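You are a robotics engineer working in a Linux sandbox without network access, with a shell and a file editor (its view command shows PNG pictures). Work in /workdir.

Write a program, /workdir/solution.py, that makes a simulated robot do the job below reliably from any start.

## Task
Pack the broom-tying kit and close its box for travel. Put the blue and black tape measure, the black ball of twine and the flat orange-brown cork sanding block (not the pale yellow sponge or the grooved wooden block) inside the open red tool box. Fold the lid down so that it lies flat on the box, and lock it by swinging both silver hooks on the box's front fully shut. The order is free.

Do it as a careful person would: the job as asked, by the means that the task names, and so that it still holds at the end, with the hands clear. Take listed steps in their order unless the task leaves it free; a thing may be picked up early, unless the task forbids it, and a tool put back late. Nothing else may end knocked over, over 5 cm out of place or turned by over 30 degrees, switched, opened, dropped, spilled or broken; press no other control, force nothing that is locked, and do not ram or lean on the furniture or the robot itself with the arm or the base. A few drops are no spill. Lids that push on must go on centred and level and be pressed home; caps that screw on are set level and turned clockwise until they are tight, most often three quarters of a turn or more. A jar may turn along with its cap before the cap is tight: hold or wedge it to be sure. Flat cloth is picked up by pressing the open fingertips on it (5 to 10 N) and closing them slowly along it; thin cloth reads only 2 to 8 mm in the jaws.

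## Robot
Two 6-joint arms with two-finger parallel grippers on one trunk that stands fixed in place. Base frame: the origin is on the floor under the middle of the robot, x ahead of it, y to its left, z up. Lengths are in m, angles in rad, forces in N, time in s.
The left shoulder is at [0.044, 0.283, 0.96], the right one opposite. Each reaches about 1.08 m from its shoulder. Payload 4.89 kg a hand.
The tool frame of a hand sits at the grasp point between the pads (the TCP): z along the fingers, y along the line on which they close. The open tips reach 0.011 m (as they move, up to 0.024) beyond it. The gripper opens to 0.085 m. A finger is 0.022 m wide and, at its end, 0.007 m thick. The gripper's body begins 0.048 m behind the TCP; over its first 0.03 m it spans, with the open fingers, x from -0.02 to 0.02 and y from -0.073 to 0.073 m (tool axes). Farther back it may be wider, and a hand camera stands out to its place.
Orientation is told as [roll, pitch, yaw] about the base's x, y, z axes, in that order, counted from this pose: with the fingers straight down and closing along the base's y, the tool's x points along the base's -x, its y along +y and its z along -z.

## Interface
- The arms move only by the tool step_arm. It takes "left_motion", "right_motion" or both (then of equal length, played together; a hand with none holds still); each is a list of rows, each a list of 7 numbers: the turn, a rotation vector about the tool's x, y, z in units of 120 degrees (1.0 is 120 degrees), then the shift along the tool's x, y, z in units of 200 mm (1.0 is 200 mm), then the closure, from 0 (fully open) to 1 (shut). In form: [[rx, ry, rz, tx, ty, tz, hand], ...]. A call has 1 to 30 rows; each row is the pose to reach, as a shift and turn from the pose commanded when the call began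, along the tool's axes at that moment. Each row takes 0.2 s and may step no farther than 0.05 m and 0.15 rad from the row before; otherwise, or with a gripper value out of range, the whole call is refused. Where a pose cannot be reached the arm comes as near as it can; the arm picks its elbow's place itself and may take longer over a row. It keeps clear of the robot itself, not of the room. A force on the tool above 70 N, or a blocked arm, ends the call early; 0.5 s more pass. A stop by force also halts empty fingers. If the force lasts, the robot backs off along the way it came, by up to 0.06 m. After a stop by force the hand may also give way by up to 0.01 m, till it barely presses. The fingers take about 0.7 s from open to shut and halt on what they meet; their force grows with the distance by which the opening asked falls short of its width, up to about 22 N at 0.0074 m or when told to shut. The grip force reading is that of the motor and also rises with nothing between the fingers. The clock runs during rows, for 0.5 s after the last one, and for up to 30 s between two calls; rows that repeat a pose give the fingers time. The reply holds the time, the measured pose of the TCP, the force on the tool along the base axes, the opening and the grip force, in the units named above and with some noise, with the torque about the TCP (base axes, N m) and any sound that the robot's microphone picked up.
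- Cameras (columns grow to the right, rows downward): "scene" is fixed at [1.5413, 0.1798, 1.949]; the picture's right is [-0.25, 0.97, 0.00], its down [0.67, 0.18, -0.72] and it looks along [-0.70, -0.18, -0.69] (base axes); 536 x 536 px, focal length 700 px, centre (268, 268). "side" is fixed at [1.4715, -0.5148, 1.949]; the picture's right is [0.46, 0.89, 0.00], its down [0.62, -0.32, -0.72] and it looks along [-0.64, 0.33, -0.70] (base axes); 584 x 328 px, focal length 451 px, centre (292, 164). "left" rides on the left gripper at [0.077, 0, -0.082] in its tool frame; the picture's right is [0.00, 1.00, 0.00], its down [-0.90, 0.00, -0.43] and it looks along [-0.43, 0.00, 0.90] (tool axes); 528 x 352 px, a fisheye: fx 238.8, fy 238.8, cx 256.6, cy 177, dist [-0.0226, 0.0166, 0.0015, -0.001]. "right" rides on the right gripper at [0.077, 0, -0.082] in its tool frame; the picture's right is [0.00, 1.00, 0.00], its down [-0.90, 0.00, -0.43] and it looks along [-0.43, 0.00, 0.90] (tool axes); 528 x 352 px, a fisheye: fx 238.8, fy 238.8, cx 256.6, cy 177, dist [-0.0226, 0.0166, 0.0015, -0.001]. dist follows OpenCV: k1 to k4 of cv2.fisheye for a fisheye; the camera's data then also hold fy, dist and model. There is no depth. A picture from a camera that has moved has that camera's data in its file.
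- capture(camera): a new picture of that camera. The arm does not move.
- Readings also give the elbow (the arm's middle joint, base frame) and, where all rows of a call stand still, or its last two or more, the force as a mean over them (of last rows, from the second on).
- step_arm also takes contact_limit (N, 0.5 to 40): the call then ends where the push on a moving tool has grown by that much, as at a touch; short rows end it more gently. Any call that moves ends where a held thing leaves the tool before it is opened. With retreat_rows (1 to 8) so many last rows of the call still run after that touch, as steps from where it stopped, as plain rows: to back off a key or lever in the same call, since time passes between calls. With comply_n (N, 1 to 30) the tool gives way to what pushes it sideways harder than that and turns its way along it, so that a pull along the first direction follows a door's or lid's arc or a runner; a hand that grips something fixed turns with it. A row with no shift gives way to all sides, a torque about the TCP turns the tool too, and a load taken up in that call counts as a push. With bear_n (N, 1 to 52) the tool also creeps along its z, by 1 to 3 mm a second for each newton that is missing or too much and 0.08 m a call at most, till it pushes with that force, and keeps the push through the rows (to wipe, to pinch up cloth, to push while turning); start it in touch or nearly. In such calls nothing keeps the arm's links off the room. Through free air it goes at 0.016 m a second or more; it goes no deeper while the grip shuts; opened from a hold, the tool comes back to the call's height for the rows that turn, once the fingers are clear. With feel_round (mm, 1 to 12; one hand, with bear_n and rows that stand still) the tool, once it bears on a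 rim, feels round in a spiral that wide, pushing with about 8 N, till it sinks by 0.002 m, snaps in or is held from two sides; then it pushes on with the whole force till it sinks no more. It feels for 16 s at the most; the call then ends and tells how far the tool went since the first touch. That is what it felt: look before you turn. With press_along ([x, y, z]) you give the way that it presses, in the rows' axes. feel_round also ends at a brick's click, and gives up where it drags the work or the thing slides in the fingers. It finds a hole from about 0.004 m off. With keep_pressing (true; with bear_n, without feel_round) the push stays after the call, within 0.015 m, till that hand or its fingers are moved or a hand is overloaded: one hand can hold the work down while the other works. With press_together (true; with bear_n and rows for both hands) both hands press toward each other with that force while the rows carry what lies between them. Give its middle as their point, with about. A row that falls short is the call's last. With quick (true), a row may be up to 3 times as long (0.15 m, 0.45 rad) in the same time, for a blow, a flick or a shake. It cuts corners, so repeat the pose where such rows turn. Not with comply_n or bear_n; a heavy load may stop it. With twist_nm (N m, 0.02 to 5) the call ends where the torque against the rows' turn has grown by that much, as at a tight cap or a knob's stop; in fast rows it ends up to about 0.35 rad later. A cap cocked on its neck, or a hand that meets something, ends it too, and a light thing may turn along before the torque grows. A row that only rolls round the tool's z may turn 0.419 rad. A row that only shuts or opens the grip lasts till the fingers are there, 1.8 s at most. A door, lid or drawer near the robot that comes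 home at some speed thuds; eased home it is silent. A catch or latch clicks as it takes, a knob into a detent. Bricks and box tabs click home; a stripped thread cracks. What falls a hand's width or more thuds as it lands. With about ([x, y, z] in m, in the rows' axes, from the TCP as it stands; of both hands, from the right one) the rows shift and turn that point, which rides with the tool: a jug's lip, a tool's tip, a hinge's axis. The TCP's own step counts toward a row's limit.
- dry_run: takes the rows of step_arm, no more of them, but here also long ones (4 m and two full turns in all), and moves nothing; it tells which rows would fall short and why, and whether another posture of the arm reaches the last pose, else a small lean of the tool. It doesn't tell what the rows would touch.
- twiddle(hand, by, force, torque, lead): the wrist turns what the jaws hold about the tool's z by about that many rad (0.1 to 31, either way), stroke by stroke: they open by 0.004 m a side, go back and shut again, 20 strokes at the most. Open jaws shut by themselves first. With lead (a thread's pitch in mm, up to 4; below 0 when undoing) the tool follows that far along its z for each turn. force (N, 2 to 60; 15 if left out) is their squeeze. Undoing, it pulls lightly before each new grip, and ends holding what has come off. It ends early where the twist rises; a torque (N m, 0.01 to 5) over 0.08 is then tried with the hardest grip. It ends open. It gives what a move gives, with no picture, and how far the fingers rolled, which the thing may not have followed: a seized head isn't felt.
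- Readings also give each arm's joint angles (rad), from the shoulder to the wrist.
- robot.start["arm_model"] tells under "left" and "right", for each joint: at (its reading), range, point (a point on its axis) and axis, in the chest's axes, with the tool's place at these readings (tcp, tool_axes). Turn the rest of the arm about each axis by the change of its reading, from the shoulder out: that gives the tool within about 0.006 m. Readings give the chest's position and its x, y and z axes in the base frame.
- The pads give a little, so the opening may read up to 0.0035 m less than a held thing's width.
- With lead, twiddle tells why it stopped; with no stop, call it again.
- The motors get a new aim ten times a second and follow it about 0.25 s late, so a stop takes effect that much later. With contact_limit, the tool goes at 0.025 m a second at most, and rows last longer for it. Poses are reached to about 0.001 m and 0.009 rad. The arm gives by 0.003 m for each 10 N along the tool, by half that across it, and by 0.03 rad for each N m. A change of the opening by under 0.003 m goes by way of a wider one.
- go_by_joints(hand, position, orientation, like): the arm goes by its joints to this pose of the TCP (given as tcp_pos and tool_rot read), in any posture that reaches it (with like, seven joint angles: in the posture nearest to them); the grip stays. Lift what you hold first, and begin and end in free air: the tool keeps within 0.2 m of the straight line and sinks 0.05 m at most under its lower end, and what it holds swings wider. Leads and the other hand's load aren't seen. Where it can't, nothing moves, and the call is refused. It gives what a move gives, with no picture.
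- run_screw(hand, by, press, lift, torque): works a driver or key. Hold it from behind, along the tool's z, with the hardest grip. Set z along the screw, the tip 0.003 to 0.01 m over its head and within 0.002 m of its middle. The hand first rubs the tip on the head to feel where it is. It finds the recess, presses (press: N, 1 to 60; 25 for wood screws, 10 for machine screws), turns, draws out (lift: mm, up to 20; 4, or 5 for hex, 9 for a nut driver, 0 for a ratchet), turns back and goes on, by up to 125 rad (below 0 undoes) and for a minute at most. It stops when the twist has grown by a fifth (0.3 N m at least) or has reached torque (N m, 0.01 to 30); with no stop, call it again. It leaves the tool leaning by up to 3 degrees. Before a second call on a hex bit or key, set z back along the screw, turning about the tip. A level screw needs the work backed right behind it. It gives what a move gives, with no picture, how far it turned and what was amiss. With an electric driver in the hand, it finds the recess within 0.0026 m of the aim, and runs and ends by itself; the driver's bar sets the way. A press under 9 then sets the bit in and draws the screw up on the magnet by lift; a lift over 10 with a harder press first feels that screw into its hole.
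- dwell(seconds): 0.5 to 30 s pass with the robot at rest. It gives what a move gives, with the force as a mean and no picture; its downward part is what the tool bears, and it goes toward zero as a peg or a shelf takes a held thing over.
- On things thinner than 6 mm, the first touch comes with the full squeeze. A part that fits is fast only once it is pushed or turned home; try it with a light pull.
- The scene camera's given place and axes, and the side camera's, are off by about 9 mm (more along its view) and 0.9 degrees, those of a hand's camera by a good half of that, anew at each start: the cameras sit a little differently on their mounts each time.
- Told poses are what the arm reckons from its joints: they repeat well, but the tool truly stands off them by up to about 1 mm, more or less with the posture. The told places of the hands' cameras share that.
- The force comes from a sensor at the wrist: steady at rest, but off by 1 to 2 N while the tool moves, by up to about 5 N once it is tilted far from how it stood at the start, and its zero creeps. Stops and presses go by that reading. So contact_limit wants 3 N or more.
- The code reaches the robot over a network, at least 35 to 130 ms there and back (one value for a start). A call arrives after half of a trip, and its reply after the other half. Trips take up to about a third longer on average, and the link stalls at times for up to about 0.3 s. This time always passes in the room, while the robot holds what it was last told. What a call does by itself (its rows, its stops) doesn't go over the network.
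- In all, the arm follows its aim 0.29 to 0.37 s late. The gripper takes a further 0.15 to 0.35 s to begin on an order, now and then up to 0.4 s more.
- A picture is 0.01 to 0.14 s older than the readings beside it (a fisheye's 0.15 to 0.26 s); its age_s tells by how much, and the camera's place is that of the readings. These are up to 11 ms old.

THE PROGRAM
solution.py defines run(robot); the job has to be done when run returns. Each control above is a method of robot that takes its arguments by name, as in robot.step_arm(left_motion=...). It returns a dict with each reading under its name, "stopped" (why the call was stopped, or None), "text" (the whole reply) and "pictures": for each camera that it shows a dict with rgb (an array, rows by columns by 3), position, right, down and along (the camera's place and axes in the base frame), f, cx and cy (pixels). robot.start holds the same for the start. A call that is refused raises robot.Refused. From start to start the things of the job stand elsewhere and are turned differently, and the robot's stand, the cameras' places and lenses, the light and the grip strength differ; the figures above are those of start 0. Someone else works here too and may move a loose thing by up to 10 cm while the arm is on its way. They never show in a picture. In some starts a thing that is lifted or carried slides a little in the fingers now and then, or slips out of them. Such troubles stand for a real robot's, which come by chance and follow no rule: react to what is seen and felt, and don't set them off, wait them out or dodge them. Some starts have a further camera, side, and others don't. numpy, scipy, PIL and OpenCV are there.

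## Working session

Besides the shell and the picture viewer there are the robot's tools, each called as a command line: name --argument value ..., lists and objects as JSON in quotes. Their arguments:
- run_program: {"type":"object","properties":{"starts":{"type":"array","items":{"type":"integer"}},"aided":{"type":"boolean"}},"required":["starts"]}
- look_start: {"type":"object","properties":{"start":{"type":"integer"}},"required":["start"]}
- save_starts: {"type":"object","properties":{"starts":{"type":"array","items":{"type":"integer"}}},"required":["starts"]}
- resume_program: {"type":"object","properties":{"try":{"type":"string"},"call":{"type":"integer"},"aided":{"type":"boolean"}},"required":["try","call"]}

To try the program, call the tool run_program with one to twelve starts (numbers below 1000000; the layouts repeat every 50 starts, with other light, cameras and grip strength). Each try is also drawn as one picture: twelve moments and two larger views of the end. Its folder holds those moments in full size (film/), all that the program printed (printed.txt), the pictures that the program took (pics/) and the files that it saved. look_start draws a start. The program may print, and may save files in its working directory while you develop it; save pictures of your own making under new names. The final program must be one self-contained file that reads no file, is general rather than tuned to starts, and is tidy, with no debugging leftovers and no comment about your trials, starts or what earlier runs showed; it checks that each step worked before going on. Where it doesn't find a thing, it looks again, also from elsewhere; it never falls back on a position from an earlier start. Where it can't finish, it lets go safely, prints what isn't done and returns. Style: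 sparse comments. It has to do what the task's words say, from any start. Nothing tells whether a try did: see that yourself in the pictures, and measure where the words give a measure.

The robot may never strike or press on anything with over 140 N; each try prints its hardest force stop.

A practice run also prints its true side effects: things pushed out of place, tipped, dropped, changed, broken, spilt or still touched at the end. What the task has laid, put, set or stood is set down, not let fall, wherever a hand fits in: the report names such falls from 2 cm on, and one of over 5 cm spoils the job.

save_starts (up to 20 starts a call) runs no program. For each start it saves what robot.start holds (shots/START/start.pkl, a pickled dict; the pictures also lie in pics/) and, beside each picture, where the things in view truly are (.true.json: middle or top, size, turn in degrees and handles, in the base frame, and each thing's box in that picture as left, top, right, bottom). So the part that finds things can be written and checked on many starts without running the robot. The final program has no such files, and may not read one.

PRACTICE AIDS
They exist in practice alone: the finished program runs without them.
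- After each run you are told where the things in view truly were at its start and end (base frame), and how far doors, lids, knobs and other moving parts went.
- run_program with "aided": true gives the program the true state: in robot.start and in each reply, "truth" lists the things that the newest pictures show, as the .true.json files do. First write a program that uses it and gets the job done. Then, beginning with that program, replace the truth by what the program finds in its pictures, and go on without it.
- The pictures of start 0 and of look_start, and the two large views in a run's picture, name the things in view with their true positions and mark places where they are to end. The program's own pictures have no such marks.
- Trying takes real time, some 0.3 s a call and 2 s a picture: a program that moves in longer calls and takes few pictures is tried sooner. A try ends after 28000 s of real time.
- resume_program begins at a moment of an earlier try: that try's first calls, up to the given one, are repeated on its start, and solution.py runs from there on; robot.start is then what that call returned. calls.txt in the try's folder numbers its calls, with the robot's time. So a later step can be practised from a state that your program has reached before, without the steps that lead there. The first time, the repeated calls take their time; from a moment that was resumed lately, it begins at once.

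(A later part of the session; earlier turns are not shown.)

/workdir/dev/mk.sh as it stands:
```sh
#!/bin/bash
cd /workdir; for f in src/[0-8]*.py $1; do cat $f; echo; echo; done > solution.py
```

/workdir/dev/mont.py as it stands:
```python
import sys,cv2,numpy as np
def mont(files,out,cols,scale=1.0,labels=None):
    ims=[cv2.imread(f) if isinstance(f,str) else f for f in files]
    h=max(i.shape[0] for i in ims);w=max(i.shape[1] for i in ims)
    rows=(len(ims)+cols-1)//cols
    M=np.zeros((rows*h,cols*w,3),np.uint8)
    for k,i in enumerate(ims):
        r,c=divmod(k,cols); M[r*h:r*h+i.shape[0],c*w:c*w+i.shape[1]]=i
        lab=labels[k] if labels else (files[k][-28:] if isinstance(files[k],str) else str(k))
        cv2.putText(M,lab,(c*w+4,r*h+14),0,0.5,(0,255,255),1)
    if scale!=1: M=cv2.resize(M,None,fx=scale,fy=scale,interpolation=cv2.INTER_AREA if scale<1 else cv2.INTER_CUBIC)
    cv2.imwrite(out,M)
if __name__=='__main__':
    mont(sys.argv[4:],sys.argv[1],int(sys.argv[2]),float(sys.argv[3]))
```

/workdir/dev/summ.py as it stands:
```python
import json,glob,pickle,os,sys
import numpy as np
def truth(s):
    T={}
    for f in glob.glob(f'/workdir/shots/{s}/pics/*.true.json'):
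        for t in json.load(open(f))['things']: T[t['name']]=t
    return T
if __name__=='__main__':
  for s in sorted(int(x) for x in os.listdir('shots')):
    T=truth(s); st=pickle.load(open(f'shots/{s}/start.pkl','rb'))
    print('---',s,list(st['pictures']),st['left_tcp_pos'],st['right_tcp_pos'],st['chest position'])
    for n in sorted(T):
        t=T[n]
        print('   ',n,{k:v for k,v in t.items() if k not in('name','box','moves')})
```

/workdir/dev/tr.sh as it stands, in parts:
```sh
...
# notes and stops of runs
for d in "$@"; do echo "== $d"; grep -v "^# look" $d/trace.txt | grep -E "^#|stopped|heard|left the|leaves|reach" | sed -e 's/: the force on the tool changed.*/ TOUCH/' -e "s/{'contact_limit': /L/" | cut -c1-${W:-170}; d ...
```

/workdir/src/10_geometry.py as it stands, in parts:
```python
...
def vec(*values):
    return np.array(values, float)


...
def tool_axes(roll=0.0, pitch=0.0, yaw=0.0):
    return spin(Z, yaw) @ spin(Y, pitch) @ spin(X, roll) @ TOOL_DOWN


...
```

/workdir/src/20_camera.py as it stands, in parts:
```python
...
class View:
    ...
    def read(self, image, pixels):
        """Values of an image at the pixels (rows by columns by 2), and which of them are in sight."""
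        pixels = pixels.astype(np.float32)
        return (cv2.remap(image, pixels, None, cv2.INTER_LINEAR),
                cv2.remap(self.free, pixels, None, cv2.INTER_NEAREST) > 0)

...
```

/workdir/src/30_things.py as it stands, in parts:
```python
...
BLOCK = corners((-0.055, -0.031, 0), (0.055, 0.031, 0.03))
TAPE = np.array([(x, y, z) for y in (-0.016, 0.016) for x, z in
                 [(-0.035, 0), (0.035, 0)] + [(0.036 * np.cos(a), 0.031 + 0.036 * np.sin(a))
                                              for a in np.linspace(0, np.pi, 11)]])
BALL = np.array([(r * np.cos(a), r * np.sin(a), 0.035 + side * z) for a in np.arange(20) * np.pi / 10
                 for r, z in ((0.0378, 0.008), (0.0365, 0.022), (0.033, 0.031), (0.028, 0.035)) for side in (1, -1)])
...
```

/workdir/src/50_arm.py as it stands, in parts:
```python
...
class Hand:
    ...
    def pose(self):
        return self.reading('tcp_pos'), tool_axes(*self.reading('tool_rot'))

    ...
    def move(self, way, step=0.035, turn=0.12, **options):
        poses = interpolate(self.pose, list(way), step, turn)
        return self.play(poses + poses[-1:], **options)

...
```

```bash
cd /workdir; for r in 26 27; do echo "== $r"; grep -v "^# look" runs/014_start$r/trace.txt | grep -E "^#|stopped|heard|left the|leaves|reach" | grep -v "^# box\|^# drill\|^# route" | sed -e 's/: the force on the tool changed.*/ TOUCH/' -e "s/{'contact_limit': /L/" | awk '/not found/{n++} n<1' | cut -c1-${W:-210}; done
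```

```text
== 26
# calibrated 0.8603 1193
# found sand/f0 (0.4435,-0.1223,158.1) s=0.75 | next sand/f0 (0.7103,0.5825,93.8) s=0.35
# found tape/f0 (0.7131,-0.2380,156.4) s=0.66 | next tape/f0 (0.8122,0.6733,94.1) s=0.00
# found ball/f0 (0.4904,-0.2656,0.0) s=0.74 | next ball/f0 (0.9817,-0.6480,0.0) s=0.22
# plan tape measure right 0.6221 0.032 0.056 -30 0.02148
# check tape/f0 (0.7146,-0.2388,157.8) s=0.67 0.001696
# joint tape/f0 (0.7132,-0.2385,157.3) s=0.68 0.001008
# carry [[0.7065, -0.2352, 0.9115], [0.6861, -0.2091, 0.9341], [0.6824, -0.1559, 0.9433], [0.6787, -0.1027, 1.0273], [0.675, -0.0495, 1.0584], [0.6712, 0.0037, 1.0465], [0.6675, 0.057, 0.9773], [0.6638, 0.1102,
# check tape/f0 (0.7155,-0.2364,162.9) s=0.64 0.002921
    106.9 r [0.6736, -0.0541, 1.0571] [-0.019, -0.388, 0.429] F [0.2, 0.5, 0.5] w 0.0191 0.1  stopped in row 19 (right hand): the held thing left the tool; the commanded pose is now the measured one heard: thud
    108.1 r [0.6743, -0.0545, 1.0569] [-0.021, -0.388, 0.426] F [0.2, 0.3, 0.2] w 0.0191 0.0   heard: thud
# SETBACK the tape measure slipped out of the fingers
# found sand/f0 (0.7101,0.5829,92.4) s=0.35 | next sand/f2 (0.6915,0.5637,185.5) s=0.26
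# found tape/f0 (0.4953,-0.1109,-4.2) s=0.61 | next tape/f0 (0.8450,0.7124,98.6) s=0.01
# found ball/f0 (0.4899,-0.2653,0.0) s=0.71 | next ball/f0 (0.9790,-0.5488,0.0) s=0.22
# found sand/f0 (0.7094,0.5824,93.6) s=0.35 | next sand/f2 (0.6930,0.5625,180.1) s=0.28
# found tape/f0 (0.4959,-0.1111,-2.8) s=0.63 | next tape/f0 (0.8924,-0.0052,73.3) s=0.02
# found ball/f0 (0.4898,-0.2658,0.0) s=0.75 | next ball/f0 (0.9783,-0.5419,0.0) s=0.37
# plan tape measure right 0.2847 0.032 0.056 -14 0.02948
# check tape/f0 (0.4977,-0.1111,-1.4) s=0.71 0.001819
# joint tape/f0 (0.4962,-0.1110,-2.3) s=0.66 0.0006053
# carry [[0.4922, -0.1109, 0.9129], [0.5175, -0.0916, 1.0414], [0.5588, -0.062, 1.0554], [0.5954, -0.0302, 1.0546], [0.6248, 0.0048, 1.0507], [0.6459, 0.0436, 0.9799], [0.6581, 0.0863, 0.9468], [0.6623, 0.1327,
# check tape/f0 (0.4979,-0.1107,-2.2) s=0.59 0.002068
    361.4 r [0.6514, 0.2511, 0.9054] [-0.002, -0.246, 1.572] F [0.1, 0.3, -2.4] w 0.0352 26.7 L3.5} stopped in row 17 (right hand) TOUCH
# set down [-0.0001, 0.0008, 0.0031]
# placed tape/f0 (0.6515,0.2503,90.1) s=0.00 tape/f0 (0.6492,0.2573,89.6) s=0.57
# FORCED restow
# plan tape measure right 0.1926 0.032 0.056 -14 0.02703
# check tape/f0 (0.6500,0.2580,88.2) s=0.65 0.001118
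# joint tape/f0 (0.6491,0.2553,89.9) s=0.64 0.002114
# carry [[0.6491, 0.2537, 0.9169], [0.6515, 0.2503, 1.0523]]
# check tape/f0 (0.6482,0.2586,95.2) s=0.56 0.001605
    394.8 r [0.6515, 0.2504, 0.9031] [-0.002, -0.239, 1.572] F [0.4, 0.4, -2.0] w 0.0373 26.0 L3.5} stopped in row 19 (right hand) TOUCH
# set down [-0.0, 0.0001, 0.0008]
# placed tape/f0 (0.6515,0.2503,90.1) s=0.00 tape/f0 (0.6501,0.2508,87.9) s=0.57
# plan ball of twine right 0.09266 0.07519 0.085 0 0.1232
# check ball/f0 (0.4900,-0.2652,0.0) s=0.67 0.0006061
# joint ball/f0 (0.4899,-0.2655,0.0) s=0.75 0.0002934
# carry [[0.4898, -0.2658, 0.9093], [0.5161, -0.2441, 0.9293], [0.5541, -0.211, 0.9293], [0.5884, -0.1764, 0.9293], [0.6173, -0.1398, 0.9622], [0.6395, -0.1005, 1.0369], [0.6545, -0.0584, 1.0503], [0.6623, -0.0
# check ball/f0 (0.4906,-0.2683,0.0) s=0.49 0.002608
    444.2 r [0.6521, 0.15, 0.8983] [0.0, 0.002, 1.178] F [0.0, -0.2, 0.2] w 0.0729 25.9 L3.5} stopped in row 19 (right hand) TOUCH
# set down [0.0004, -0.0003, -0.0]
# placed ball/f0 (0.6517,0.1503,7.6) s=0.00 ball/f0 (0.6514,0.1487,0.0) s=0.54
== 27
# calibrated 0.86 1470
# found sand/f0 (0.6745,-0.2227,97.0) s=0.76 | next sand/f2 (0.6537,-0.2053,7.2) s=0.28
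# found tape/f0 (0.7213,-0.3623,122.3) s=0.54 | next tape/f0 (0.9632,0.6201,128.4) s=0.00
# found ball/f0 (0.5766,-0.4940,0.0) s=0.61 | next ball/f0 (0.8279,-0.5697,0.0) s=0.24
# plan tape measure right 1.007 0.032 0.056 -30 0.02048
# check tape/f0 (0.7191,-0.3609,116.8) s=0.47 0.002554
# joint tape/f0 (0.7211,-0.3614,122.5) s=0.53 0.0009752
# carry [[0.7174, -0.3562, 0.9111], [0.7208, -0.3211, 0.9584], [0.7259, -0.2686, 0.963], [0.731, -0.216, 0.9611], [0.7362, -0.1634, 0.9595], [0.7413, -0.1108, 0.9971], [0.7464, -0.0582, 1.0584], [0.7515, -0.005
# check tape/f0 (0.7236,-0.3616,125.6) s=0.66 0.002402
    103.0 r [0.7505, -0.025, 1.0552] [0.031, -0.391, 0.413] F [-0.1, 0.6, -0.6] w 0.0192 0.1  stopped in row 24 (right hand): the held thing left the tool; the commanded pose is now the measured one heard: thud
    104.2 r [0.7506, -0.025, 1.0551] [0.031, -0.391, 0.413] F [-0.2, 0.9, 0.3] w 0.0192 0.0   heard: thud
# SETBACK the tape measure slipped out of the fingers
# found sand/f0 (0.6744,-0.2224,97.0) s=0.76 | next sand/f2 (0.6535,-0.2050,7.6) s=0.28
# found tape/f0 (0.4150,0.1008,171.6) s=0.16 | next tape/f0 (0.4135,-0.0729,42.1) s=0.07
# found ball/f0 (0.5769,-0.4934,0.0) s=0.61 | next ball/f0 (0.8276,-0.5696,0.0) s=0.25
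# found sand/f0 (0.6745,-0.2226,96.7) s=0.75 | next sand/f2 (0.6562,-0.2081,175.5) s=0.31
# found tape/f0 (0.4087,0.0824,90.2) s=0.14 | next tape/f0 (0.9363,0.6604,145.9) s=0.02
# found ball/f0 (0.5764,-0.4935,0.0) s=0.59 | next ball/f0 (0.8289,-0.5703,0.0) s=0.27
# FORCED drag sand/f0 (0.6745,-0.2226,96.7) s=0.75
    332.6 r [0.675, -0.2228, 0.9131] [0.0, 0.0, -0.002] F [1.0, 0.7, 0.0] w 0.0 28.1 L4} stopped in row 12 (right hand) TOUCH
# SETBACK forced drag
# found sand/f0 (0.6294,-0.2226,97.3) s=0.76 | next sand/f2 (0.6166,-0.2465,12.5) s=0.31
# found tape/f0 (0.4202,0.1027,-3.3) s=0.07 | next tape/f0 (0.9355,0.6603,141.0) s=0.01
# found ball/f0 (0.5769,-0.4934,0.0) s=0.62 | next ball/f0 (0.8282,-0.5699,0.0) s=0.25
# found sand/f0 (0.6294,-0.2229,97.2) s=0.75 | next sand/f2 (0.6282,-0.2249,99.3) s=0.24
# found tape/f0 (0.9359,0.6606,-34.5) s=0.03 | next tape/f0 (0.6175,0.6657,97.9) s=0.00
# found ball/f0 (0.5772,-0.4935,0.0) s=0.62 | next ball/f0 (0.8285,-0.5699,0.0) s=0.25
# plan sanding block left 0.5082 0.062 0.085 0 0.08757
# check sand/f0 (0.6280,-0.2234,97.4) s=0.66 0.001467
# joint sand/f0 (0.6291,-0.2231,97.4) s=0.75 0.0006904
# carry [[0.6294, -0.2229, 0.8985], [0.6461, -0.1929, 0.9185], [0.6704, -0.1478, 0.9704], [0.6927, -0.1021, 1.0355], [0.7123, -0.0557, 1.0395], [0.7284, -0.0083, 1.0395], [0.7408, 0.04, 1.0292], [0.7495, 0.0894
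# check sand/f0 (0.6310,-0.2240,100.8) s=0.60 0.001924
    578.0 l [0.76, 0.2592, 0.8908] [0.0, -0.002, 1.54] F [0.9, 0.2, 1.8] w 0.0619 37.9 L3.5} stopped in row 16 (left hand) TOUCH
# set down [0.0006, 0.0002, 0.0033]
# placed sand/f0 (0.7594,0.2590,-91.9) s=0.00 sand/f0 (0.7580,0.2615,-91.8) s=0.71
# FORCED restow
# plan sanding block left 0.5577 0.062 0.085 0 0.02109
# check sand/f0 (0.7579,0.2613,-92.1) s=0.71 0.0003083
# joint sand/f0 (0.7580,0.2614,-91.9) s=0.76 0.0002111
# carry [[0.758, 0.2615, 0.9025], [0.7594, 0.259, 1.0375]]
# check sand/f0 (0.7599,0.2625,-94.4) s=0.63 0.002158
    608.5 l [0.7595, 0.2589, 0.8941] [0.0, 0.002, 1.539] F [1.3, 0.1, 1.3] w 0.0619 37.9 L3.5} stopped in row 12 (left hand) TOUCH
    610.2 l [0.7598, 0.2594, 0.8937] [0.0, 0.007, 1.536] F [1.4, 0.2, 1.6] w 0.0619 37.9 L6} stopped in row 6 (left hand) TOUCH
# set down [0.0004, 0.0004, 0.0062]
# placed sand/f0 (0.7594,0.2590,-91.9) s=0.00 sand/f0 (0.7579,0.2597,-92.1) s=0.70
# plan ball of twine right 0.1038 0.07467 0.085 7 0.1203
# check ball/f0 (0.5809,-0.4921,0.0) s=0.59 0.003968
# joint ball/f0 (0.5778,-0.4941,0.0) s=0.61 0.0007852
# carry [[0.5785, -0.4923, 0.9089], [0.5983, -0.4669, 0.9299], [0.6256, -0.4307, 0.931], [0.6517, -0.3942, 0.9319], [0.676, -0.3572, 0.9326], [0.698, -0.3194, 0.933], [0.7172, -0.2809, 0.9333], [0.7333, -0.2415
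# check ball/f0 (0.5763,-0.4835,0.0) s=0.16 0.01011
# SETBACK the ball of twine is not where it was
# found sand/f0 (0.7599,0.2586,87.8) s=0.64 | next sand/f2 (0.7487,0.2681,10.1) s=0.23
# found tape/f0 (0.4202,0.0950,-13.8) s=0.12 | next tape/f0 (0.9351,0.6600,-37.0) s=0.01
# found ball/f0 (0.5769,-0.4931,0.0) s=0.61 | next ball/f0 (0.8282,-0.5695,0.0) s=0.24
# found sand/f0 (0.7594,0.2585,87.7) s=0.68 | next sand/f2 (0.7475,0.2654,16.5) s=0.29
# found tape/f0 (0.9380,0.6605,140.7) s=0.01 | next tape/f0 (0.6456,0.6094,47.7) s=0.00
# found ball/f0 (0.5769,-0.4934,0.0) s=0.61 | next ball/f0 (0.9641,-0.4391,0.0) s=0.43
# plan ball of twine right 0.104 0.07467 0.085 7 0.1211
# joint ball/f0 (0.5769,-0.4931,0.0) s=0.60 0.0003934
# carry [[0.5782, -0.4922, 0.9089], [0.5981, -0.4669, 0.9299], [0.6255, -0.4307, 0.931], [0.6518, -0.3943, 0.9319], [0.6764, -0.3573, 0.9326], [0.6986, -0.3196, 0.933], [0.718, -0.2811, 0.9333], [0.7343, -0.241
    877.7 r [0.7581, 0.1194, 0.8964] [0.002, 0.124, -2.393] F [0.4, 1.0, 0.7] w 0.072 33.0 L3.5} stopped in row 20 (right hand) TOUCH
# set down [0.0005, 0.0, -0.0016]
# placed ball/f0 (0.7576,0.1194,-182.2) s=0.00 ball/f0 (0.7589,0.1185,0.0) s=0.73
```

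View /workdir/runs/014_start26/film.png

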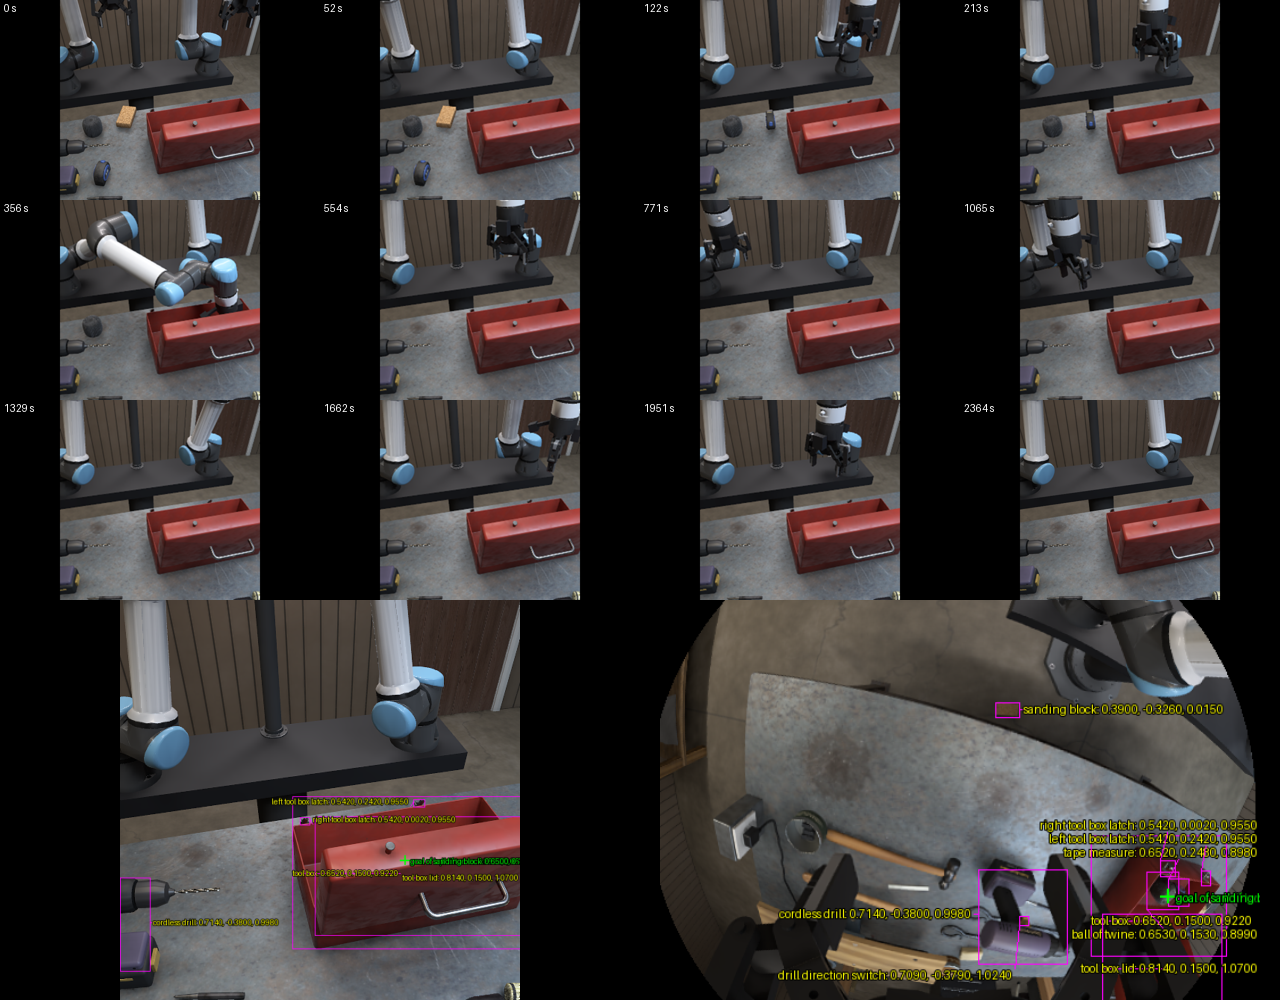

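```bash
cd /workdir; sed -n 1,45p runs/014_start27/calls.txt | cut -c1-160 | tail -14; grep -n -A12 "# plan tape" runs/014_start27/trace.txt | cut -c1-200 | head -16; echo; for r in 010_start5 010_start6 011_start9 011_start11 012_start9 012_start11; do echo "== $r"; grep -E "left the tool|^# found" runs/$r/trace.txt | grep -A3 "left the tool" | cut -c1-110; done
```

```text
32 103.0 s step_arm
33 104.2 s step_arm
34 109.7 s step_arm
35 111.8 s step_arm
36 117.3 s step_arm
37 118.8 s step_arm
38 118.9 s capture
39 121.6 s step_arm
40 121.7 s capture
41 126.3 s step_arm
42 126.3 s capture
43 130.5 s step_arm
44 130.5 s capture
45 133.1 s step_arm
32:# plan tape measure right 1.007 0.032 0.056 -30 0.02048
33-    84.4 r [0.5503, -0.4202, 1.2001] [-0.004, -0.007, 0.002] F [0.5, 0.0, 0.2] w 0.0564 0.1   
34-    88.8 r [0.7164, -0.3564, 0.9857] [-0.007, -0.524, -1.004] F [-0.2, 0.8, -0.8] w 0.0564 0.1   
35-# look 10 right
36-# check tape/f0 (0.7191,-0.3609,116.8) s=0.47 0.002554
37-# joint tape/f0 (0.7211,-0.3614,122.5) s=0.53 0.0009752
38-# carry [[0.7174, -0.3562, 0.9111], [0.7208, -0.3211, 0.9584], [0.7259, -0.2686, 0.963], [0.731, -0.216, 0.9611], [0.7362, -0.1634, 0.9595], [0.7413, -0.1108, 0.9971], [0.7464, -0.0582, 1.0584], [0
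39-    95.0 r [0.7211, -0.3624, 0.8979] [0.003, -0.524, -1.009] F [-0.7, 1.4, -0.3] w 0.0564 0.0 {'contact_limit': 5}  
40-# look 11 right
41-# check tape/f0 (0.7236,-0.3616,125.6) s=0.66 0.002402
42-    97.2 r [0.7212, -0.3623, 0.8982] [0.003, -0.524, -1.009] F [0.4, 1.6, 0.8] w 0.0319 37.9   
43-    103.0 r [0.7505, -0.025, 1.0552] [0.031, -0.391, 0.413] F [-0.1, 0.6, -0.6] w 0.0192 0.1  stopped in row 24 (right hand): the held thing left the tool; the commanded pose is now the measured on
44-    104.2 r [0.7506, -0.025, 1.0551] [0.031, -0.391, 0.413] F [-0.2, 0.9, 0.3] w 0.0192 0.0   heard: thud

== 010_start5
    198.4 r [0.6947, -0.3081, 1.0333] [0.054, 0.021, 1.007] F [-0.1, -0.6, 0.1] w 0.0 24.1  stopped in row 17 
# found sand/f0 (0.7320,0.1400,0.8) s=0.68 | next sand/f2 (0.7465,0.1389,180.0) s=0.25
# found tape/f0 (0.7493,0.0406,-1.9) s=0.55 | next tape/f0 (0.9624,0.6297,144.9) s=0.01
# found ball/f1 (0.6461,-0.3866,133.6) s=0.65 | next ball/f1 (0.9929,-0.2510,-7.7) s=0.31
    327.4 r [0.634, -0.4021, 0.9656] [0.0, -0.241, 0.705] F [-0.4, -0.9, 0.1] w 0.0 22.9  stopped in row 12 (r
# found sand/f0 (0.7320,0.1400,0.3) s=0.68 | next sand/f2 (0.7462,0.1396,-0.1) s=0.32
# found tape/f0 (0.7487,0.0391,0.2) s=0.56 | next tape/f0 (0.9378,0.6622,141.0) s=0.02
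# found ball/f0 (0.6635,-0.3461,0.0) s=0.70 | next ball/f1 (0.7711,-0.4207,127.9) s=0.36
== 010_start6
    156.8 r [0.6256, -0.0884, 1.0481] [0.052, 0.066, 0.574] F [-0.4, 0.5, -0.2] w 0.0 19.6  stopped in row 11 
# found sand/f0 (0.6506,0.2612,89.8) s=0.72 | next sand/f2 (0.6352,0.2849,4.7) s=0.26
# found tape/f0 (0.6497,-0.1242,25.7) s=0.71 | next
# found ball/f0 (0.5501,-0.2673,0.0) s=0.74 | next ball/f0 (0.7106,-0.7835,0.0) s=0.30
== 011_start9
    105.1 r [0.4528, 0.0079, 0.9804] [0.005, -0.368, 0.517] F [1.0, -1.0, -0.4] w 0.0 26.4  stopped in row 13 
# found sand/f0 (0.4889,-0.2398,-9.2) s=0.73 | next sand/f0 (0.7115,0.6333,91.5) s=0.35
# found tape/f0 (0.4571,0.0163,26.8) s=0.75 | next
# found ball/f0 (0.5250,-0.3816,0.0) s=0.68 | next ball/f0 (0.7078,-0.7817,0.0) s=0.26
--
    481.6 r [0.5796, -0.2281, 1.0817] [0.023, 0.009, 0.559] F [0.2, -0.3, 0.4] w 0.0 29.9  stopped in row 22 (
# found sand/f0 (0.6540,0.1383,-0.3) s=0.69 | next sand/f2 (0.6527,0.1495,102.1) s=0.29
# found tape/f0 (0.6554,0.2698,95.9) s=0.48 | next
# found ball/f1 (0.4438,-0.4006,133.8) s=0.69 | next ball/f1 (0.8362,0.7534,197.0) s=0.51
    603.3 r [0.5524, -0.3182, 1.0614] [0.044, -0.023, -0.037] F [0.5, -0.6, -0.1] w 0.0 26.7  stopped in row 1
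# found sand/f0 (0.6540,0.1379,-0.3) s=0.69 | next sand/f2 (0.6530,0.1483,104.9) s=0.29
# found tape/f0 (0.6535,0.2709,88.9) s=0.50 | next
# found ball/f0 (0.7072,-0.7824,0.0) s=0.27 | next ball/f1 (0.3699,0.1075,94.6) s=0.29
== 011_start11
    99.2 r [0.6696, -0.0392, 1.076] [0.023, 0.157, -1.058] F [-0.6, -0.3, -0.5] w 0.0 33.4  stopped in row 14 
# found sand/f0 (0.5155,-0.2888,168.8) s=0.75 | next sand/f0 (0.7112,0.5828,93.3) s=0.33
# found tape/f0 (0.6948,-0.1052,95.9) s=0.70 | next
# found ball/f0 (0.5157,-0.5089,0.0) s=0.67 | next ball/f0 (0.8371,0.7048,0.0) s=0.43
    279.8 r [0.5757, -0.2191, 1.0225] [-0.065, 0.049, 2.281] F [0.7, -0.1, -0.1] w 0.0 30.2  stopped in row 11
# found sand/f0 (0.5445,-0.2464,153.5) s=0.76 | next sand/f0 (0.7111,0.5828,93.8) s=0.36
# found tape/f0 (0.6407,0.2103,0.5) s=0.53 | next
# found ball/f0 (0.5157,-0.5091,0.0) s=0.60 | next ball/f0 (0.8371,0.7050,0.0) s=0.43
== 012_start9
    106.9 r [0.4579, 0.0596, 0.9845] [-0.01, -0.356, 0.789] F [0.6, -0.9, 0.5] w 0.0191 0.0  stopped in row 9 
# found sand/f0 (0.4892,-0.2398,-9.1) s=0.73 | next sand/f0 (0.7114,0.6332,91.7) s=0.35
# found tape/f0 (0.4758,0.0398,44.2) s=0.71 | next
# found ball/f0 (0.5249,-0.3814,0.0) s=0.68 | next ball/f0 (0.7071,-0.7827,0.0) s=0.24
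== 012_start11
    209.7 r [0.6494, 0.0109, 1.0465] [0.003, -0.127, -1.576] F [0.1, -0.8, -0.3] w 0.0624 0.1  stopped in row 
# found sand/f0 (0.6571,0.1630,88.9) s=0.71 | next sand/f2 (0.6423,0.1794,5.2) s=0.37
# found tape/f0 (0.6573,0.2529,88.1) s=0.61 | next
# found ball/f1 (0.6564,0.0674,25.8) s=0.62 | next ball/f1 (0.8360,0.7062,12.4) s=0.48
```

```bash
cd /workdir; sed -n 28,32p runs/014_start27/calls.txt; grep "^# carry" runs/014_start27/trace.txt | head -1; grep -E "^# (box|drill) \(" runs/014_start27/trace.txt | head -2; python -c "import mujoco" 2>&1; cat > dev/exp.py <<'EOF'
def run(robot):
    h=Hand.__new__(Hand); h.robot,h.name,h.reply,h.load=robot,'right',robot.start,None
    h.closure=1-0.019/0.085
    P=[[0.7174,-0.3562,0.9111],[0.7208,-0.3211,0.9584],[0.7259,-0.2686,0.963],[0.731,-0.236,0.9611],[0.7362,-0.21,0.9595],[0.7413,-0.19,0.9971],[0.7464,-0.16,1.0584],[0.75,-0.13,1.0584],[0.75,-0.12,1.0584],[0.75,-0.15,1.0584]]
    way=[(vec(*P[0]),h.pose[1])]
    for i in range(1,len(P)):
        for k in (1,2,3):
            s=min((3*(i-1)+k)/22,1)
            way.append((vec(*P[i-1])+(vec(*P[i])-P[i-1])*k/3,tool_axes(0.03*s,-0.524+0.13*s,-1.009+1.42*s)))
    h.move(way,step=0.03)
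    print(h.reply['clock'],h.pose[0],h.reply['stopped'])
    robot.dwell(seconds=2)
    r=robot.capture(camera='scene')
EOF
dev/mk.sh dev/exp.py
```

```text
28 88.8 s capture
29 95.0 s step_arm
30 95.1 s capture
31 97.2 s step_arm
32 103.0 s step_arm
# carry [[0.7174, -0.3562, 0.9111], [0.7208, -0.3211, 0.9584], [0.7259, -0.2686, 0.963], [0.731, -0.216, 0.9611], [0.7362, -0.1634, 0.9595], [0.7413, -0.1108, 0.9971], [0.7464, -0.0582, 1.0584], [0.7515, -0.0057, 1.052], [0.7566, 0.0469, 1.0024], [0.7617, 0.0995, 0.9795], [0.7668, 0.1521, 0.939], [0.7719, 0.2047, 0.996], [0.7753, 0.2397, 1.052]]
# box (0.7576,0.1603,-1.9) 0.3104 1.833
# drill (0.8171,-0.4306,84.6) [np.float64(0.4381095716556068)]
```

resume_program --try "014_start27" --call 31

```text
start 27: the program ran to its end; ended at 107 s after 4 calls; force stops 0; side effects: tape measure is still touched; picture: runs/015_start27/film.png
truly, at the start (base frame, m): tape measure middle [0.722, -0.361, 0.893], turned 125.0 degrees; tool box middle [0.759, 0.16, 0.922], turned -92.0 degrees; ball of twine middle [0.578, -0.493, 0.895], turned 19.0 degrees; sanding block middle [0.674, -0.222, 0.875], turned -83.0 degrees; tool box lid middle [0.921, 0.154, 1.07], turned to 105.0 degrees (shut 0.0, open 105.0); left tool box latch middle [0.653, 0.256, 0.955], turned to 60.0 degrees (shut 0.0, open 60.0); right tool box latch middle [0.644, 0.016, 0.955], turned to 60.0 degrees (shut 0.0, open 60.0)
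truly, at the end (base frame, m): tape measure middle [0.75, -0.15, 1.053], turned -155.0 degrees; tool box middle [0.759, 0.16, 0.922], turned -92.0 degrees; ball of twine middle [0.578, -0.493, 0.895], turned 19.0 degrees; sanding block middle [0.674, -0.222, 0.875], turned -83.0 degrees; tool box lid middle [0.921, 0.154, 1.07], turned to 105.0 degrees (shut 0.0, open 105.0); left tool box latch middle [0.653, 0.256, 0.955], turned to 60.0 degrees (shut 0.0, open 60.0); right tool box latch middle [0.644, 0.016, 0.955], turned to 60.0 degrees (shut 0.0, open 60.0); drill chuck middle [0.827, -0.331, 1.058], turned to 0.0 degrees (shut 0.0, open 360.0); drill trigger middle [0.817, -0.407, 1.015], slid to -0.0 (shut 0.0, open 0.008); centre punch middle [0.895, -0.285, 0.865], turned -102.0 degrees; drill battery release latch middle [0.822, -0.368, 0.886], turned to -0.0 degrees (shut 0.0, open 14.0); drill direction switch middle [0.809, -0.429, 1.024], slid to 0.005 (shut -0.005, open 0.005); cordless drill middle [0.814, -0.43, 0.998], turned 82.0 degrees; forged broom handle middle [0.992, -0.161, 0.874], turned -96.0 degrees; drill battery middle [0.814, -0.424, 0.884], turned 82.0 degrees; twisted fire poker middle [1.081, -0.093, 0.868], turned -94.0 degrees
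truly, parts that move: tool box lid turns from 0 (shut) to 105 (open) degrees: 105 at the start, 105 to 105 on the way, 105 at the end; left tool box latch turns from 0 (shut) to 60 (open) degrees: 60 at the start, 60 to 60 on the way, 60 at the end; right tool box latch turns from 0 (shut) to 60 (open) degrees: 60 at the start, 60 to 60 on the way, 60 at the end; drill chuck turns from 0 (shut) to 360 (open) degrees: 0 at the start, 0 to 0 on the way, 0 at the end; drill trigger slides from 0 (shut) to 8 (open) mm: -0 at the start, -0 to -0 on the way, -0 at the end; drill direction switch slides from -5 (shut) to 5 (open) mm: 5 at the start, 5 to 5 on the way, 5 at the end; drill battery release latch turns from 0 (shut) to 14 (open) degrees: -0 at the start, -0 to -0 on the way, -0 at the end
104.5 [ 0.7508 -0.1498  1.0577] None
```

```bash
cd /workdir; python - <<'EOF'
s=open('dev/exp.py').read()
s=s.replace("[0.75,-0.12,1.0584],[0.75,-0.15,1.0584]]","[0.70,-0.12,1.0584],[0.65,-0.12,1.0584],[0.62,-0.12,1.0584],[0.67,-0.12,1.0584],[0.72,-0.12,1.0584]]")
open('dev/exp.py','w').write(s)
EOF
dev/mk.sh dev/exp.py
```

```text
(no output)
```

resume_program --try "014_start27" --call 31

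```text
start 27: the program ran to its end; ended at 109 s after 4 calls; force stops 0; side effects: tape measure is still touched; picture: runs/016_start27/film.png
truly, at the start (base frame, m): tape measure middle [0.722, -0.361, 0.893], turned 125.0 degrees; tool box middle [0.759, 0.16, 0.922], turned -92.0 degrees; ball of twine middle [0.578, -0.493, 0.895], turned 19.0 degrees; sanding block middle [0.674, -0.222, 0.875], turned -83.0 degrees; tool box lid middle [0.921, 0.154, 1.07], turned to 105.0 degrees (shut 0.0, open 105.0); left tool box latch middle [0.653, 0.256, 0.955], turned to 60.0 degrees (shut 0.0, open 60.0); right tool box latch middle [0.644, 0.016, 0.955], turned to 60.0 degrees (shut 0.0, open 60.0)
truly, at the end (base frame, m): tape measure middle [0.719, -0.12, 1.053], turned -155.0 degrees; tool box middle [0.759, 0.16, 0.922], turned -92.0 degrees; ball of twine middle [0.578, -0.493, 0.895], turned 19.0 degrees; sanding block middle [0.674, -0.222, 0.875], turned -83.0 degrees; tool box lid middle [0.921, 0.154, 1.07], turned to 105.0 degrees (shut 0.0, open 105.0); left tool box latch middle [0.653, 0.256, 0.955], turned to 60.0 degrees (shut 0.0, open 60.0); right tool box latch middle [0.644, 0.016, 0.955], turned to 60.0 degrees (shut 0.0, open 60.0); drill chuck middle [0.827, -0.331, 1.058], turned to 0.0 degrees (shut 0.0, open 360.0); centre punch middle [0.895, -0.285, 0.865], turned -102.0 degrees; drill trigger middle [0.817, -0.407, 1.015], slid to -0.0 (shut 0.0, open 0.008); drill battery release latch middle [0.822, -0.368, 0.886], turned to -0.0 degrees (shut 0.0, open 14.0); forged broom handle middle [0.992, -0.161, 0.874], turned -96.0 degrees; cordless drill middle [0.814, -0.43, 0.998], turned 82.0 degrees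; drill battery middle [0.814, -0.424, 0.884], turned 82.0 degrees; twisted fire poker middle [1.081, -0.093, 0.868], turned -94.0 degrees
truly, parts that move: tool box lid turns from 0 (shut) to 105 (open) degrees: 105 at the start, 105 to 105 on the way, 105 at the end; left tool box latch turns from 0 (shut) to 60 (open) degrees: 60 at the start, 60 to 60 on the way, 60 at the end; right tool box latch turns from 0 (shut) to 60 (open) degrees: 60 at the start, 60 to 60 on the way, 60 at the end; drill battery release latch turns from 0 (shut) to 14 (open) degrees: -0 at the start, -0 to -0 on the way, -0 at the end; drill trigger slides from 0 (shut) to 8 (open) mm: -0 at the start, -0 to -0 on the way, -0 at the end; drill chuck turns from 0 (shut) to 360 (open) degrees: 0 at the start, 0 to 0 on the way, 0 at the end
106.3 [ 0.7209 -0.12    1.0576] None
```

```bash
cd /workdir; python - <<'EOF'
import re
s=open('dev/exp.py').read()
s=re.sub(r"    P=\[\[.*\]\]\n","    P=[[0.7174,-0.3562,0.9111],[0.7208,-0.3211,0.9584],[0.7259,-0.2686,0.963],[0.731,-0.216,0.9611],[0.7362,-0.1634,1.02],[0.7413,-0.1108,1.09],[0.7464,-0.0582,1.105],[0.7515,-0.0057,1.105],[0.7566,0.0469,1.09],[0.7617,0.0995,1.07],[0.7668,0.1521,1.06]]\n",s)
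open('dev/exp.py','w').write(s)
EOF
dev/mk.sh dev/exp.py
```

```text
(no output)
```

resume_program --try "014_start27" --call 31

```text
start 27: the program ran to its end; ended at 102 s after 3 calls; force stops 0; side effects: none; picture: runs/017_start27/film.png
truly, at the start (base frame, m): tape measure middle [0.722, -0.361, 0.893], turned 125.0 degrees; tool box middle [0.759, 0.16, 0.922], turned -92.0 degrees; ball of twine middle [0.578, -0.493, 0.895], turned 19.0 degrees; sanding block middle [0.674, -0.222, 0.875], turned -83.0 degrees; tool box lid middle [0.921, 0.154, 1.07], turned to 105.0 degrees (shut 0.0, open 105.0); left tool box latch middle [0.653, 0.256, 0.955], turned to 60.0 degrees (shut 0.0, open 60.0); right tool box latch middle [0.644, 0.016, 0.955], turned to 60.0 degrees (shut 0.0, open 60.0)
truly, at the end (base frame, m): tape measure middle [0.723, -0.333, 0.893], turned 125.0 degrees; tool box middle [0.759, 0.16, 0.922], turned -92.0 degrees; ball of twine middle [0.578, -0.493, 0.895], turned 19.0 degrees; sanding block middle [0.674, -0.222, 0.875], turned -83.0 degrees; tool box lid middle [0.921, 0.154, 1.07], turned to 105.0 degrees (shut 0.0, open 105.0); left tool box latch middle [0.653, 0.256, 0.955], turned to 60.0 degrees (shut 0.0, open 60.0); right tool box latch middle [0.644, 0.016, 0.955], turned to 60.0 degrees (shut 0.0, open 60.0); drill chuck middle [0.827, -0.331, 1.058], turned to 0.0 degrees (shut 0.0, open 360.0); drill battery release latch middle [0.822, -0.368, 0.886], turned to -0.0 degrees (shut 0.0, open 14.0); drill trigger middle [0.817, -0.407, 1.015], slid to -0.0 (shut 0.0, open 0.008); drill direction switch middle [0.809, -0.429, 1.024], slid to 0.005 (shut -0.005, open 0.005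); cordless drill middle [0.814, -0.43, 0.998], turned 82.0 degrees; drill battery middle [0.814, -0.424, 0.884], turned 82.0 degrees; centre punch middle [0.895, -0.285, 0.865], turned -102.0 degrees; forged broom handle middle [0.992, -0.161, 0.874], turned -96.0 degrees; ball-peen hammer middle [0.832, -0.698, 0.873], turned 86.0 degrees
truly, parts that move: tool box lid turns from 0 (shut) to 105 (open) degrees: 105 at the start, 105 to 105 on the way, 105 at the end; left tool box latch turns from 0 (shut) to 60 (open) degrees: 60 at the start, 60 to 60 on the way, 60 at the end; right tool box latch turns from 0 (shut) to 60 (open) degrees: 60 at the start, 60 to 60 on the way, 60 at the end; drill battery release latch turns from 0 (shut) to 14 (open) degrees: -0 at the start, -0 to -0 on the way, -0 at the end; drill trigger slides from 0 (shut) to 8 (open) mm: -0 at the start, -0 to -0 on the way, -0 at the end; drill chuck turns from 0 (shut) to 360 (open) degrees: 0 at the start, 0 to 0 on the way, 0 at the end; drill direction switch slides from -5 (shut) to 5 (open) mm: 5 at the start, 5 to 5 on the way, 5 at the end
99.5 [ 0.7255 -0.2738  0.9621] stopped in row 9 (right hand): the held thing left the tool; the commanded pose is now the measured one
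```

```bash
cd /workdir/dev; export OMP_NUM_THREADS=1 OPENBLAS_NUM_THREADS=1; python -c "import mujoco;print(mujoco.__version__)"; cat > drops.py <<'EOF'
import sys,numpy as np,mujoco
from scipy.spatial.transform import Rotation as Ro
from lib import TAPE,BALL,BLOCK
def model(kind,solref='0.01 1',mu=0.7,roll=0.0003):
    pts={'tape':TAPE,'ball':BALL,'block':BLOCK}[kind]; c=(pts.min(0)+pts.max(0))/2
    if kind=='tape':
        g='<geom type="cylinder" size="0.035 0.016" euler="90 0 0" pos="0 0 0.0015" mass="0.17"/><geom type="box" size="0.034 0.0155 0.0155" pos="0 0 -0.018" mass="0.05"/>'
    elif kind=='block': g='<geom type="box" size="0.055 0.031 0.015" mass="0.06"/>'
    else:
        g='<geom type="mesh" mesh="m" mass="0.1"/>'
        pts=np.array([(r*np.cos(a),r*np.sin(a),0.035+s*z) for a in np.arange(40)*np.pi/20 for r,z in ((0.0378,0.008),(0.0365,0.022),(0.033,0.031),(0.028,0.035)) for s in (1,-1)])
    v=' '.join(f'{x:.5f}' for x in (pts-c).ravel())
    return mujoco.MjModel.from_xml_string(f'''<mujoco><option timestep="0.002" cone="elliptic" impratio="5"/><default><geom condim="6" friction="{mu} 0.003 {roll}" solref="{solref}"/></default>
    <asset><mesh name="m" vertex="{v}"/></asset><worldbody><geom type="plane" size="2 2 .1"/>
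    <geom type="box" size="0.1 0.002 0.06" pos="0 0.002 0.06"/><geom type="box" size="0.002 0.2 0.06" pos="-0.098 0.2 0.06"/><geom type="box" size="0.002 0.2 0.16" pos="0.098 0.2 0.16"/><geom type="box" size="0.1 0.002 0.06" pos="0 0.398 0.06"/>
    <body><freejoint/>{g}</body></worldbody></mujoco>'''),pts-c
def drop(M,y,h,yaw,tilt,v,rng,x=0.0,jit=1.5,spin=0.5):
    m,pts=M; d=mujoco.MjData(m)
    R=Ro.from_euler('ZYX',np.radians([yaw,tilt,0])+np.radians(jit)*rng.normal(size=3))
    d.qpos[:3]=x,y,h-R.apply(pts)[:,2].min(); q=R.as_quat(); d.qpos[3:]=q[3],*q[:3]; d.qvel[:3]=v; d.qvel[3:]=spin*rng.normal(size=3)
    lo=0
    for k in range(30):
        mujoco.mj_step(m,d,100); lo=min(lo,d.qpos[0]-x)
        if k>2 and np.abs(d.qvel).max()<0.01: break
    return d.qpos[0]-x,d.qpos[1]-y,lo,d.qpos[2]
def stats(label,f,n=60):
    rng=np.random.default_rng(0); a=np.array([f(rng) for _ in range(n)]); r=np.hypot(a[:,0],a[:,1])
    print(f'{label:42s} travel p50 {np.median(r):.2f} p90 {np.percentile(r,90):.2f}  toward edge >0.15: {(a[:,2]<-0.15).mean():.2f} >0.28: {(a[:,2]<-0.28).mean():.2f}',flush=True)
if __name__=='__main__':
  for sr in ('0.004 1','0.02 1','0.01 0.5'):
    print('solref',sr); M=model('tape',sr)
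    for tilt in (0,8,-8): stats(f'tape clear of wall tilt {tilt}',lambda r:drop(M,-0.07,0.14,25,tilt,(0,0.09,0),r))
    for yaw in (0,25,45,65,90):
        stats(f'tape crossing yaw {yaw}',lambda r:drop(M,r.uniform(-0.06,0.04),0.15,yaw*r.choice([-1,1]),0,(0,0.09,0),r),120)
    stats(f'tape crossing yaw 25 tilt 8',lambda r:drop(M,r.uniform(-0.06,0.04),0.15,25,8,(0,0.09,0),r),120)
    M=model('ball',sr)
    for tilt in (0,8): stats(f'ball clear of wall tilt {tilt}',lambda r:drop(M,-0.07,0.14,r.uniform(0,360),tilt,(0,0.09,0),r))
    stats(f'ball crossing',lambda r:drop(M,r.uniform(-0.06,0.04),0.15,0,0,(0,0.09,0),r))
EOF
time python drops.py
```

```text
3.10.0
solref 0.004 1
tape clear of wall tilt 0                  travel p50 0.04 p90 0.18  toward edge >0.15: 0.02 >0.28: 0.00
tape clear of wall tilt 8                  travel p50 0.02 p90 0.15  toward edge >0.15: 0.07 >0.28: 0.00
tape clear of wall tilt -8                 travel p50 0.03 p90 0.08  toward edge >0.15: 0.00 >0.28: 0.00
tape crossing yaw 0                        travel p50 0.03 p90 0.07  toward edge >0.15: 0.02 >0.28: 0.00
tape crossing yaw 25                       travel p50 0.06 p90 0.15  toward edge >0.15: 0.01 >0.28: 0.00
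tape crossing yaw 45                       travel p50 0.09 p90 0.16  toward edge >0.15: 0.00 >0.28: 0.00
tape crossing yaw 65                       travel p50 0.10 p90 0.17  toward edge >0.15: 0.00 >0.28: 0.00
tape crossing yaw 90                       travel p50 0.11 p90 0.17  toward edge >0.15: 0.00 >0.28: 0.00
tape crossing yaw 25 tilt 8                travel p50 0.07 p90 0.17  toward edge >0.15: 0.02 >0.28: 0.00
ball clear of wall tilt 0                  travel p50 0.12 p90 0.22  toward edge >0.15: 0.10 >0.28: 0.02
ball clear of wall tilt 8                  travel p50 0.04 p90 0.24  toward edge >0.15: 0.08 >0.28: 0.00
ball crossing                              travel p50 0.07 p90 0.28  toward edge >0.15: 0.02 >0.28: 0.00
solref 0.02 1
tape clear of wall tilt 0                  travel p50 0.02 p90 0.02  toward edge >0.15: 0.00 >0.28: 0.00
tape clear of wall tilt 8                  travel p50 0.01 p90 0.02  toward edge >0.15: 0.00 >0.28: 0.00
tape clear of wall tilt -8                 travel p50 0.02 p90 0.02  toward edge >0.15: 0.00 >0.28: 0.00
tape crossing yaw 0                        travel p50 0.02 p90 0.05  toward edge >0.15: 0.00 >0.28: 0.00
tape crossing yaw 25                       travel p50 0.04 p90 0.14  toward edge >0.15: 0.00 >0.28: 0.00
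tape crossing yaw 45                       travel p50 0.05 p90 0.15  toward edge >0.15: 0.00 >0.28: 0.00
tape crossing yaw 65                       travel p50 0.14 p90 0.15  toward edge >0.15: 0.00 >0.28: 0.00
tape crossing yaw 90                       travel p50 0.14 p90 0.15  toward edge >0.15: 0.00 >0.28: 0.00
tape crossing yaw 25 tilt 8                travel p50 0.05 p90 0.15  toward edge >0.15: 0.00 >0.28: 0.00
ball clear of wall tilt 0                  travel p50 0.02 p90 0.02  toward edge >0.15: 0.00 >0.28: 0.00
ball clear of wall tilt 8                  travel p50 0.02 p90 0.02  toward edge >0.15: 0.00 >0.28: 0.00
ball crossing                              travel p50 0.05 p90 0.20  toward edge >0.15: 0.00 >0.28: 0.00
solref 0.01 0.5
tape clear of wall tilt 0                  travel p50 0.02 p90 0.04  toward edge >0.15: 0.00 >0.28: 0.00
tape clear of wall tilt 8                  travel p50 0.02 p90 0.18  toward edge >0.15: 0.12 >0.28: 0.00
tape clear of wall tilt -8                 travel p50 0.03 p90 0.08  toward edge >0.15: 0.00 >0.28: 0.00
tape crossing yaw 0                        travel p50 0.03 p90 0.07  toward edge >0.15: 0.03 >0.28: 0.00
tape crossing yaw 25                       travel p50 0.06 p90 0.16  toward edge >0.15: 0.02 >0.28: 0.00
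tape crossing yaw 45                       travel p50 0.09 p90 0.15  toward edge >0.15: 0.01 >0.28: 0.00
tape crossing yaw 65                       travel p50 0.10 p90 0.15  toward edge >0.15: 0.00 >0.28: 0.00
tape crossing yaw 90                       travel p50 0.10 p90 0.16  toward edge >0.15: 0.01 >0.28: 0.00
tape crossing yaw 25 tilt 8                travel p50 0.07 p90 0.18  toward edge >0.15: 0.10 >0.28: 0.00
ball clear of wall tilt 0                  travel p50 0.12 p90 0.27  toward edge >0.15: 0.15 >0.28: 0.05
ball clear of wall tilt 8                  travel p50 0.11 p90 0.37  toward edge >0.15: 0.10 >0.28: 0.05
ball crossing                              travel p50 0.07 p90 0.30  toward edge >0.15: 0.02 >0.28: 0.02
real	0m35.891s
user	0m34.868s
sys	0m0.129s
```

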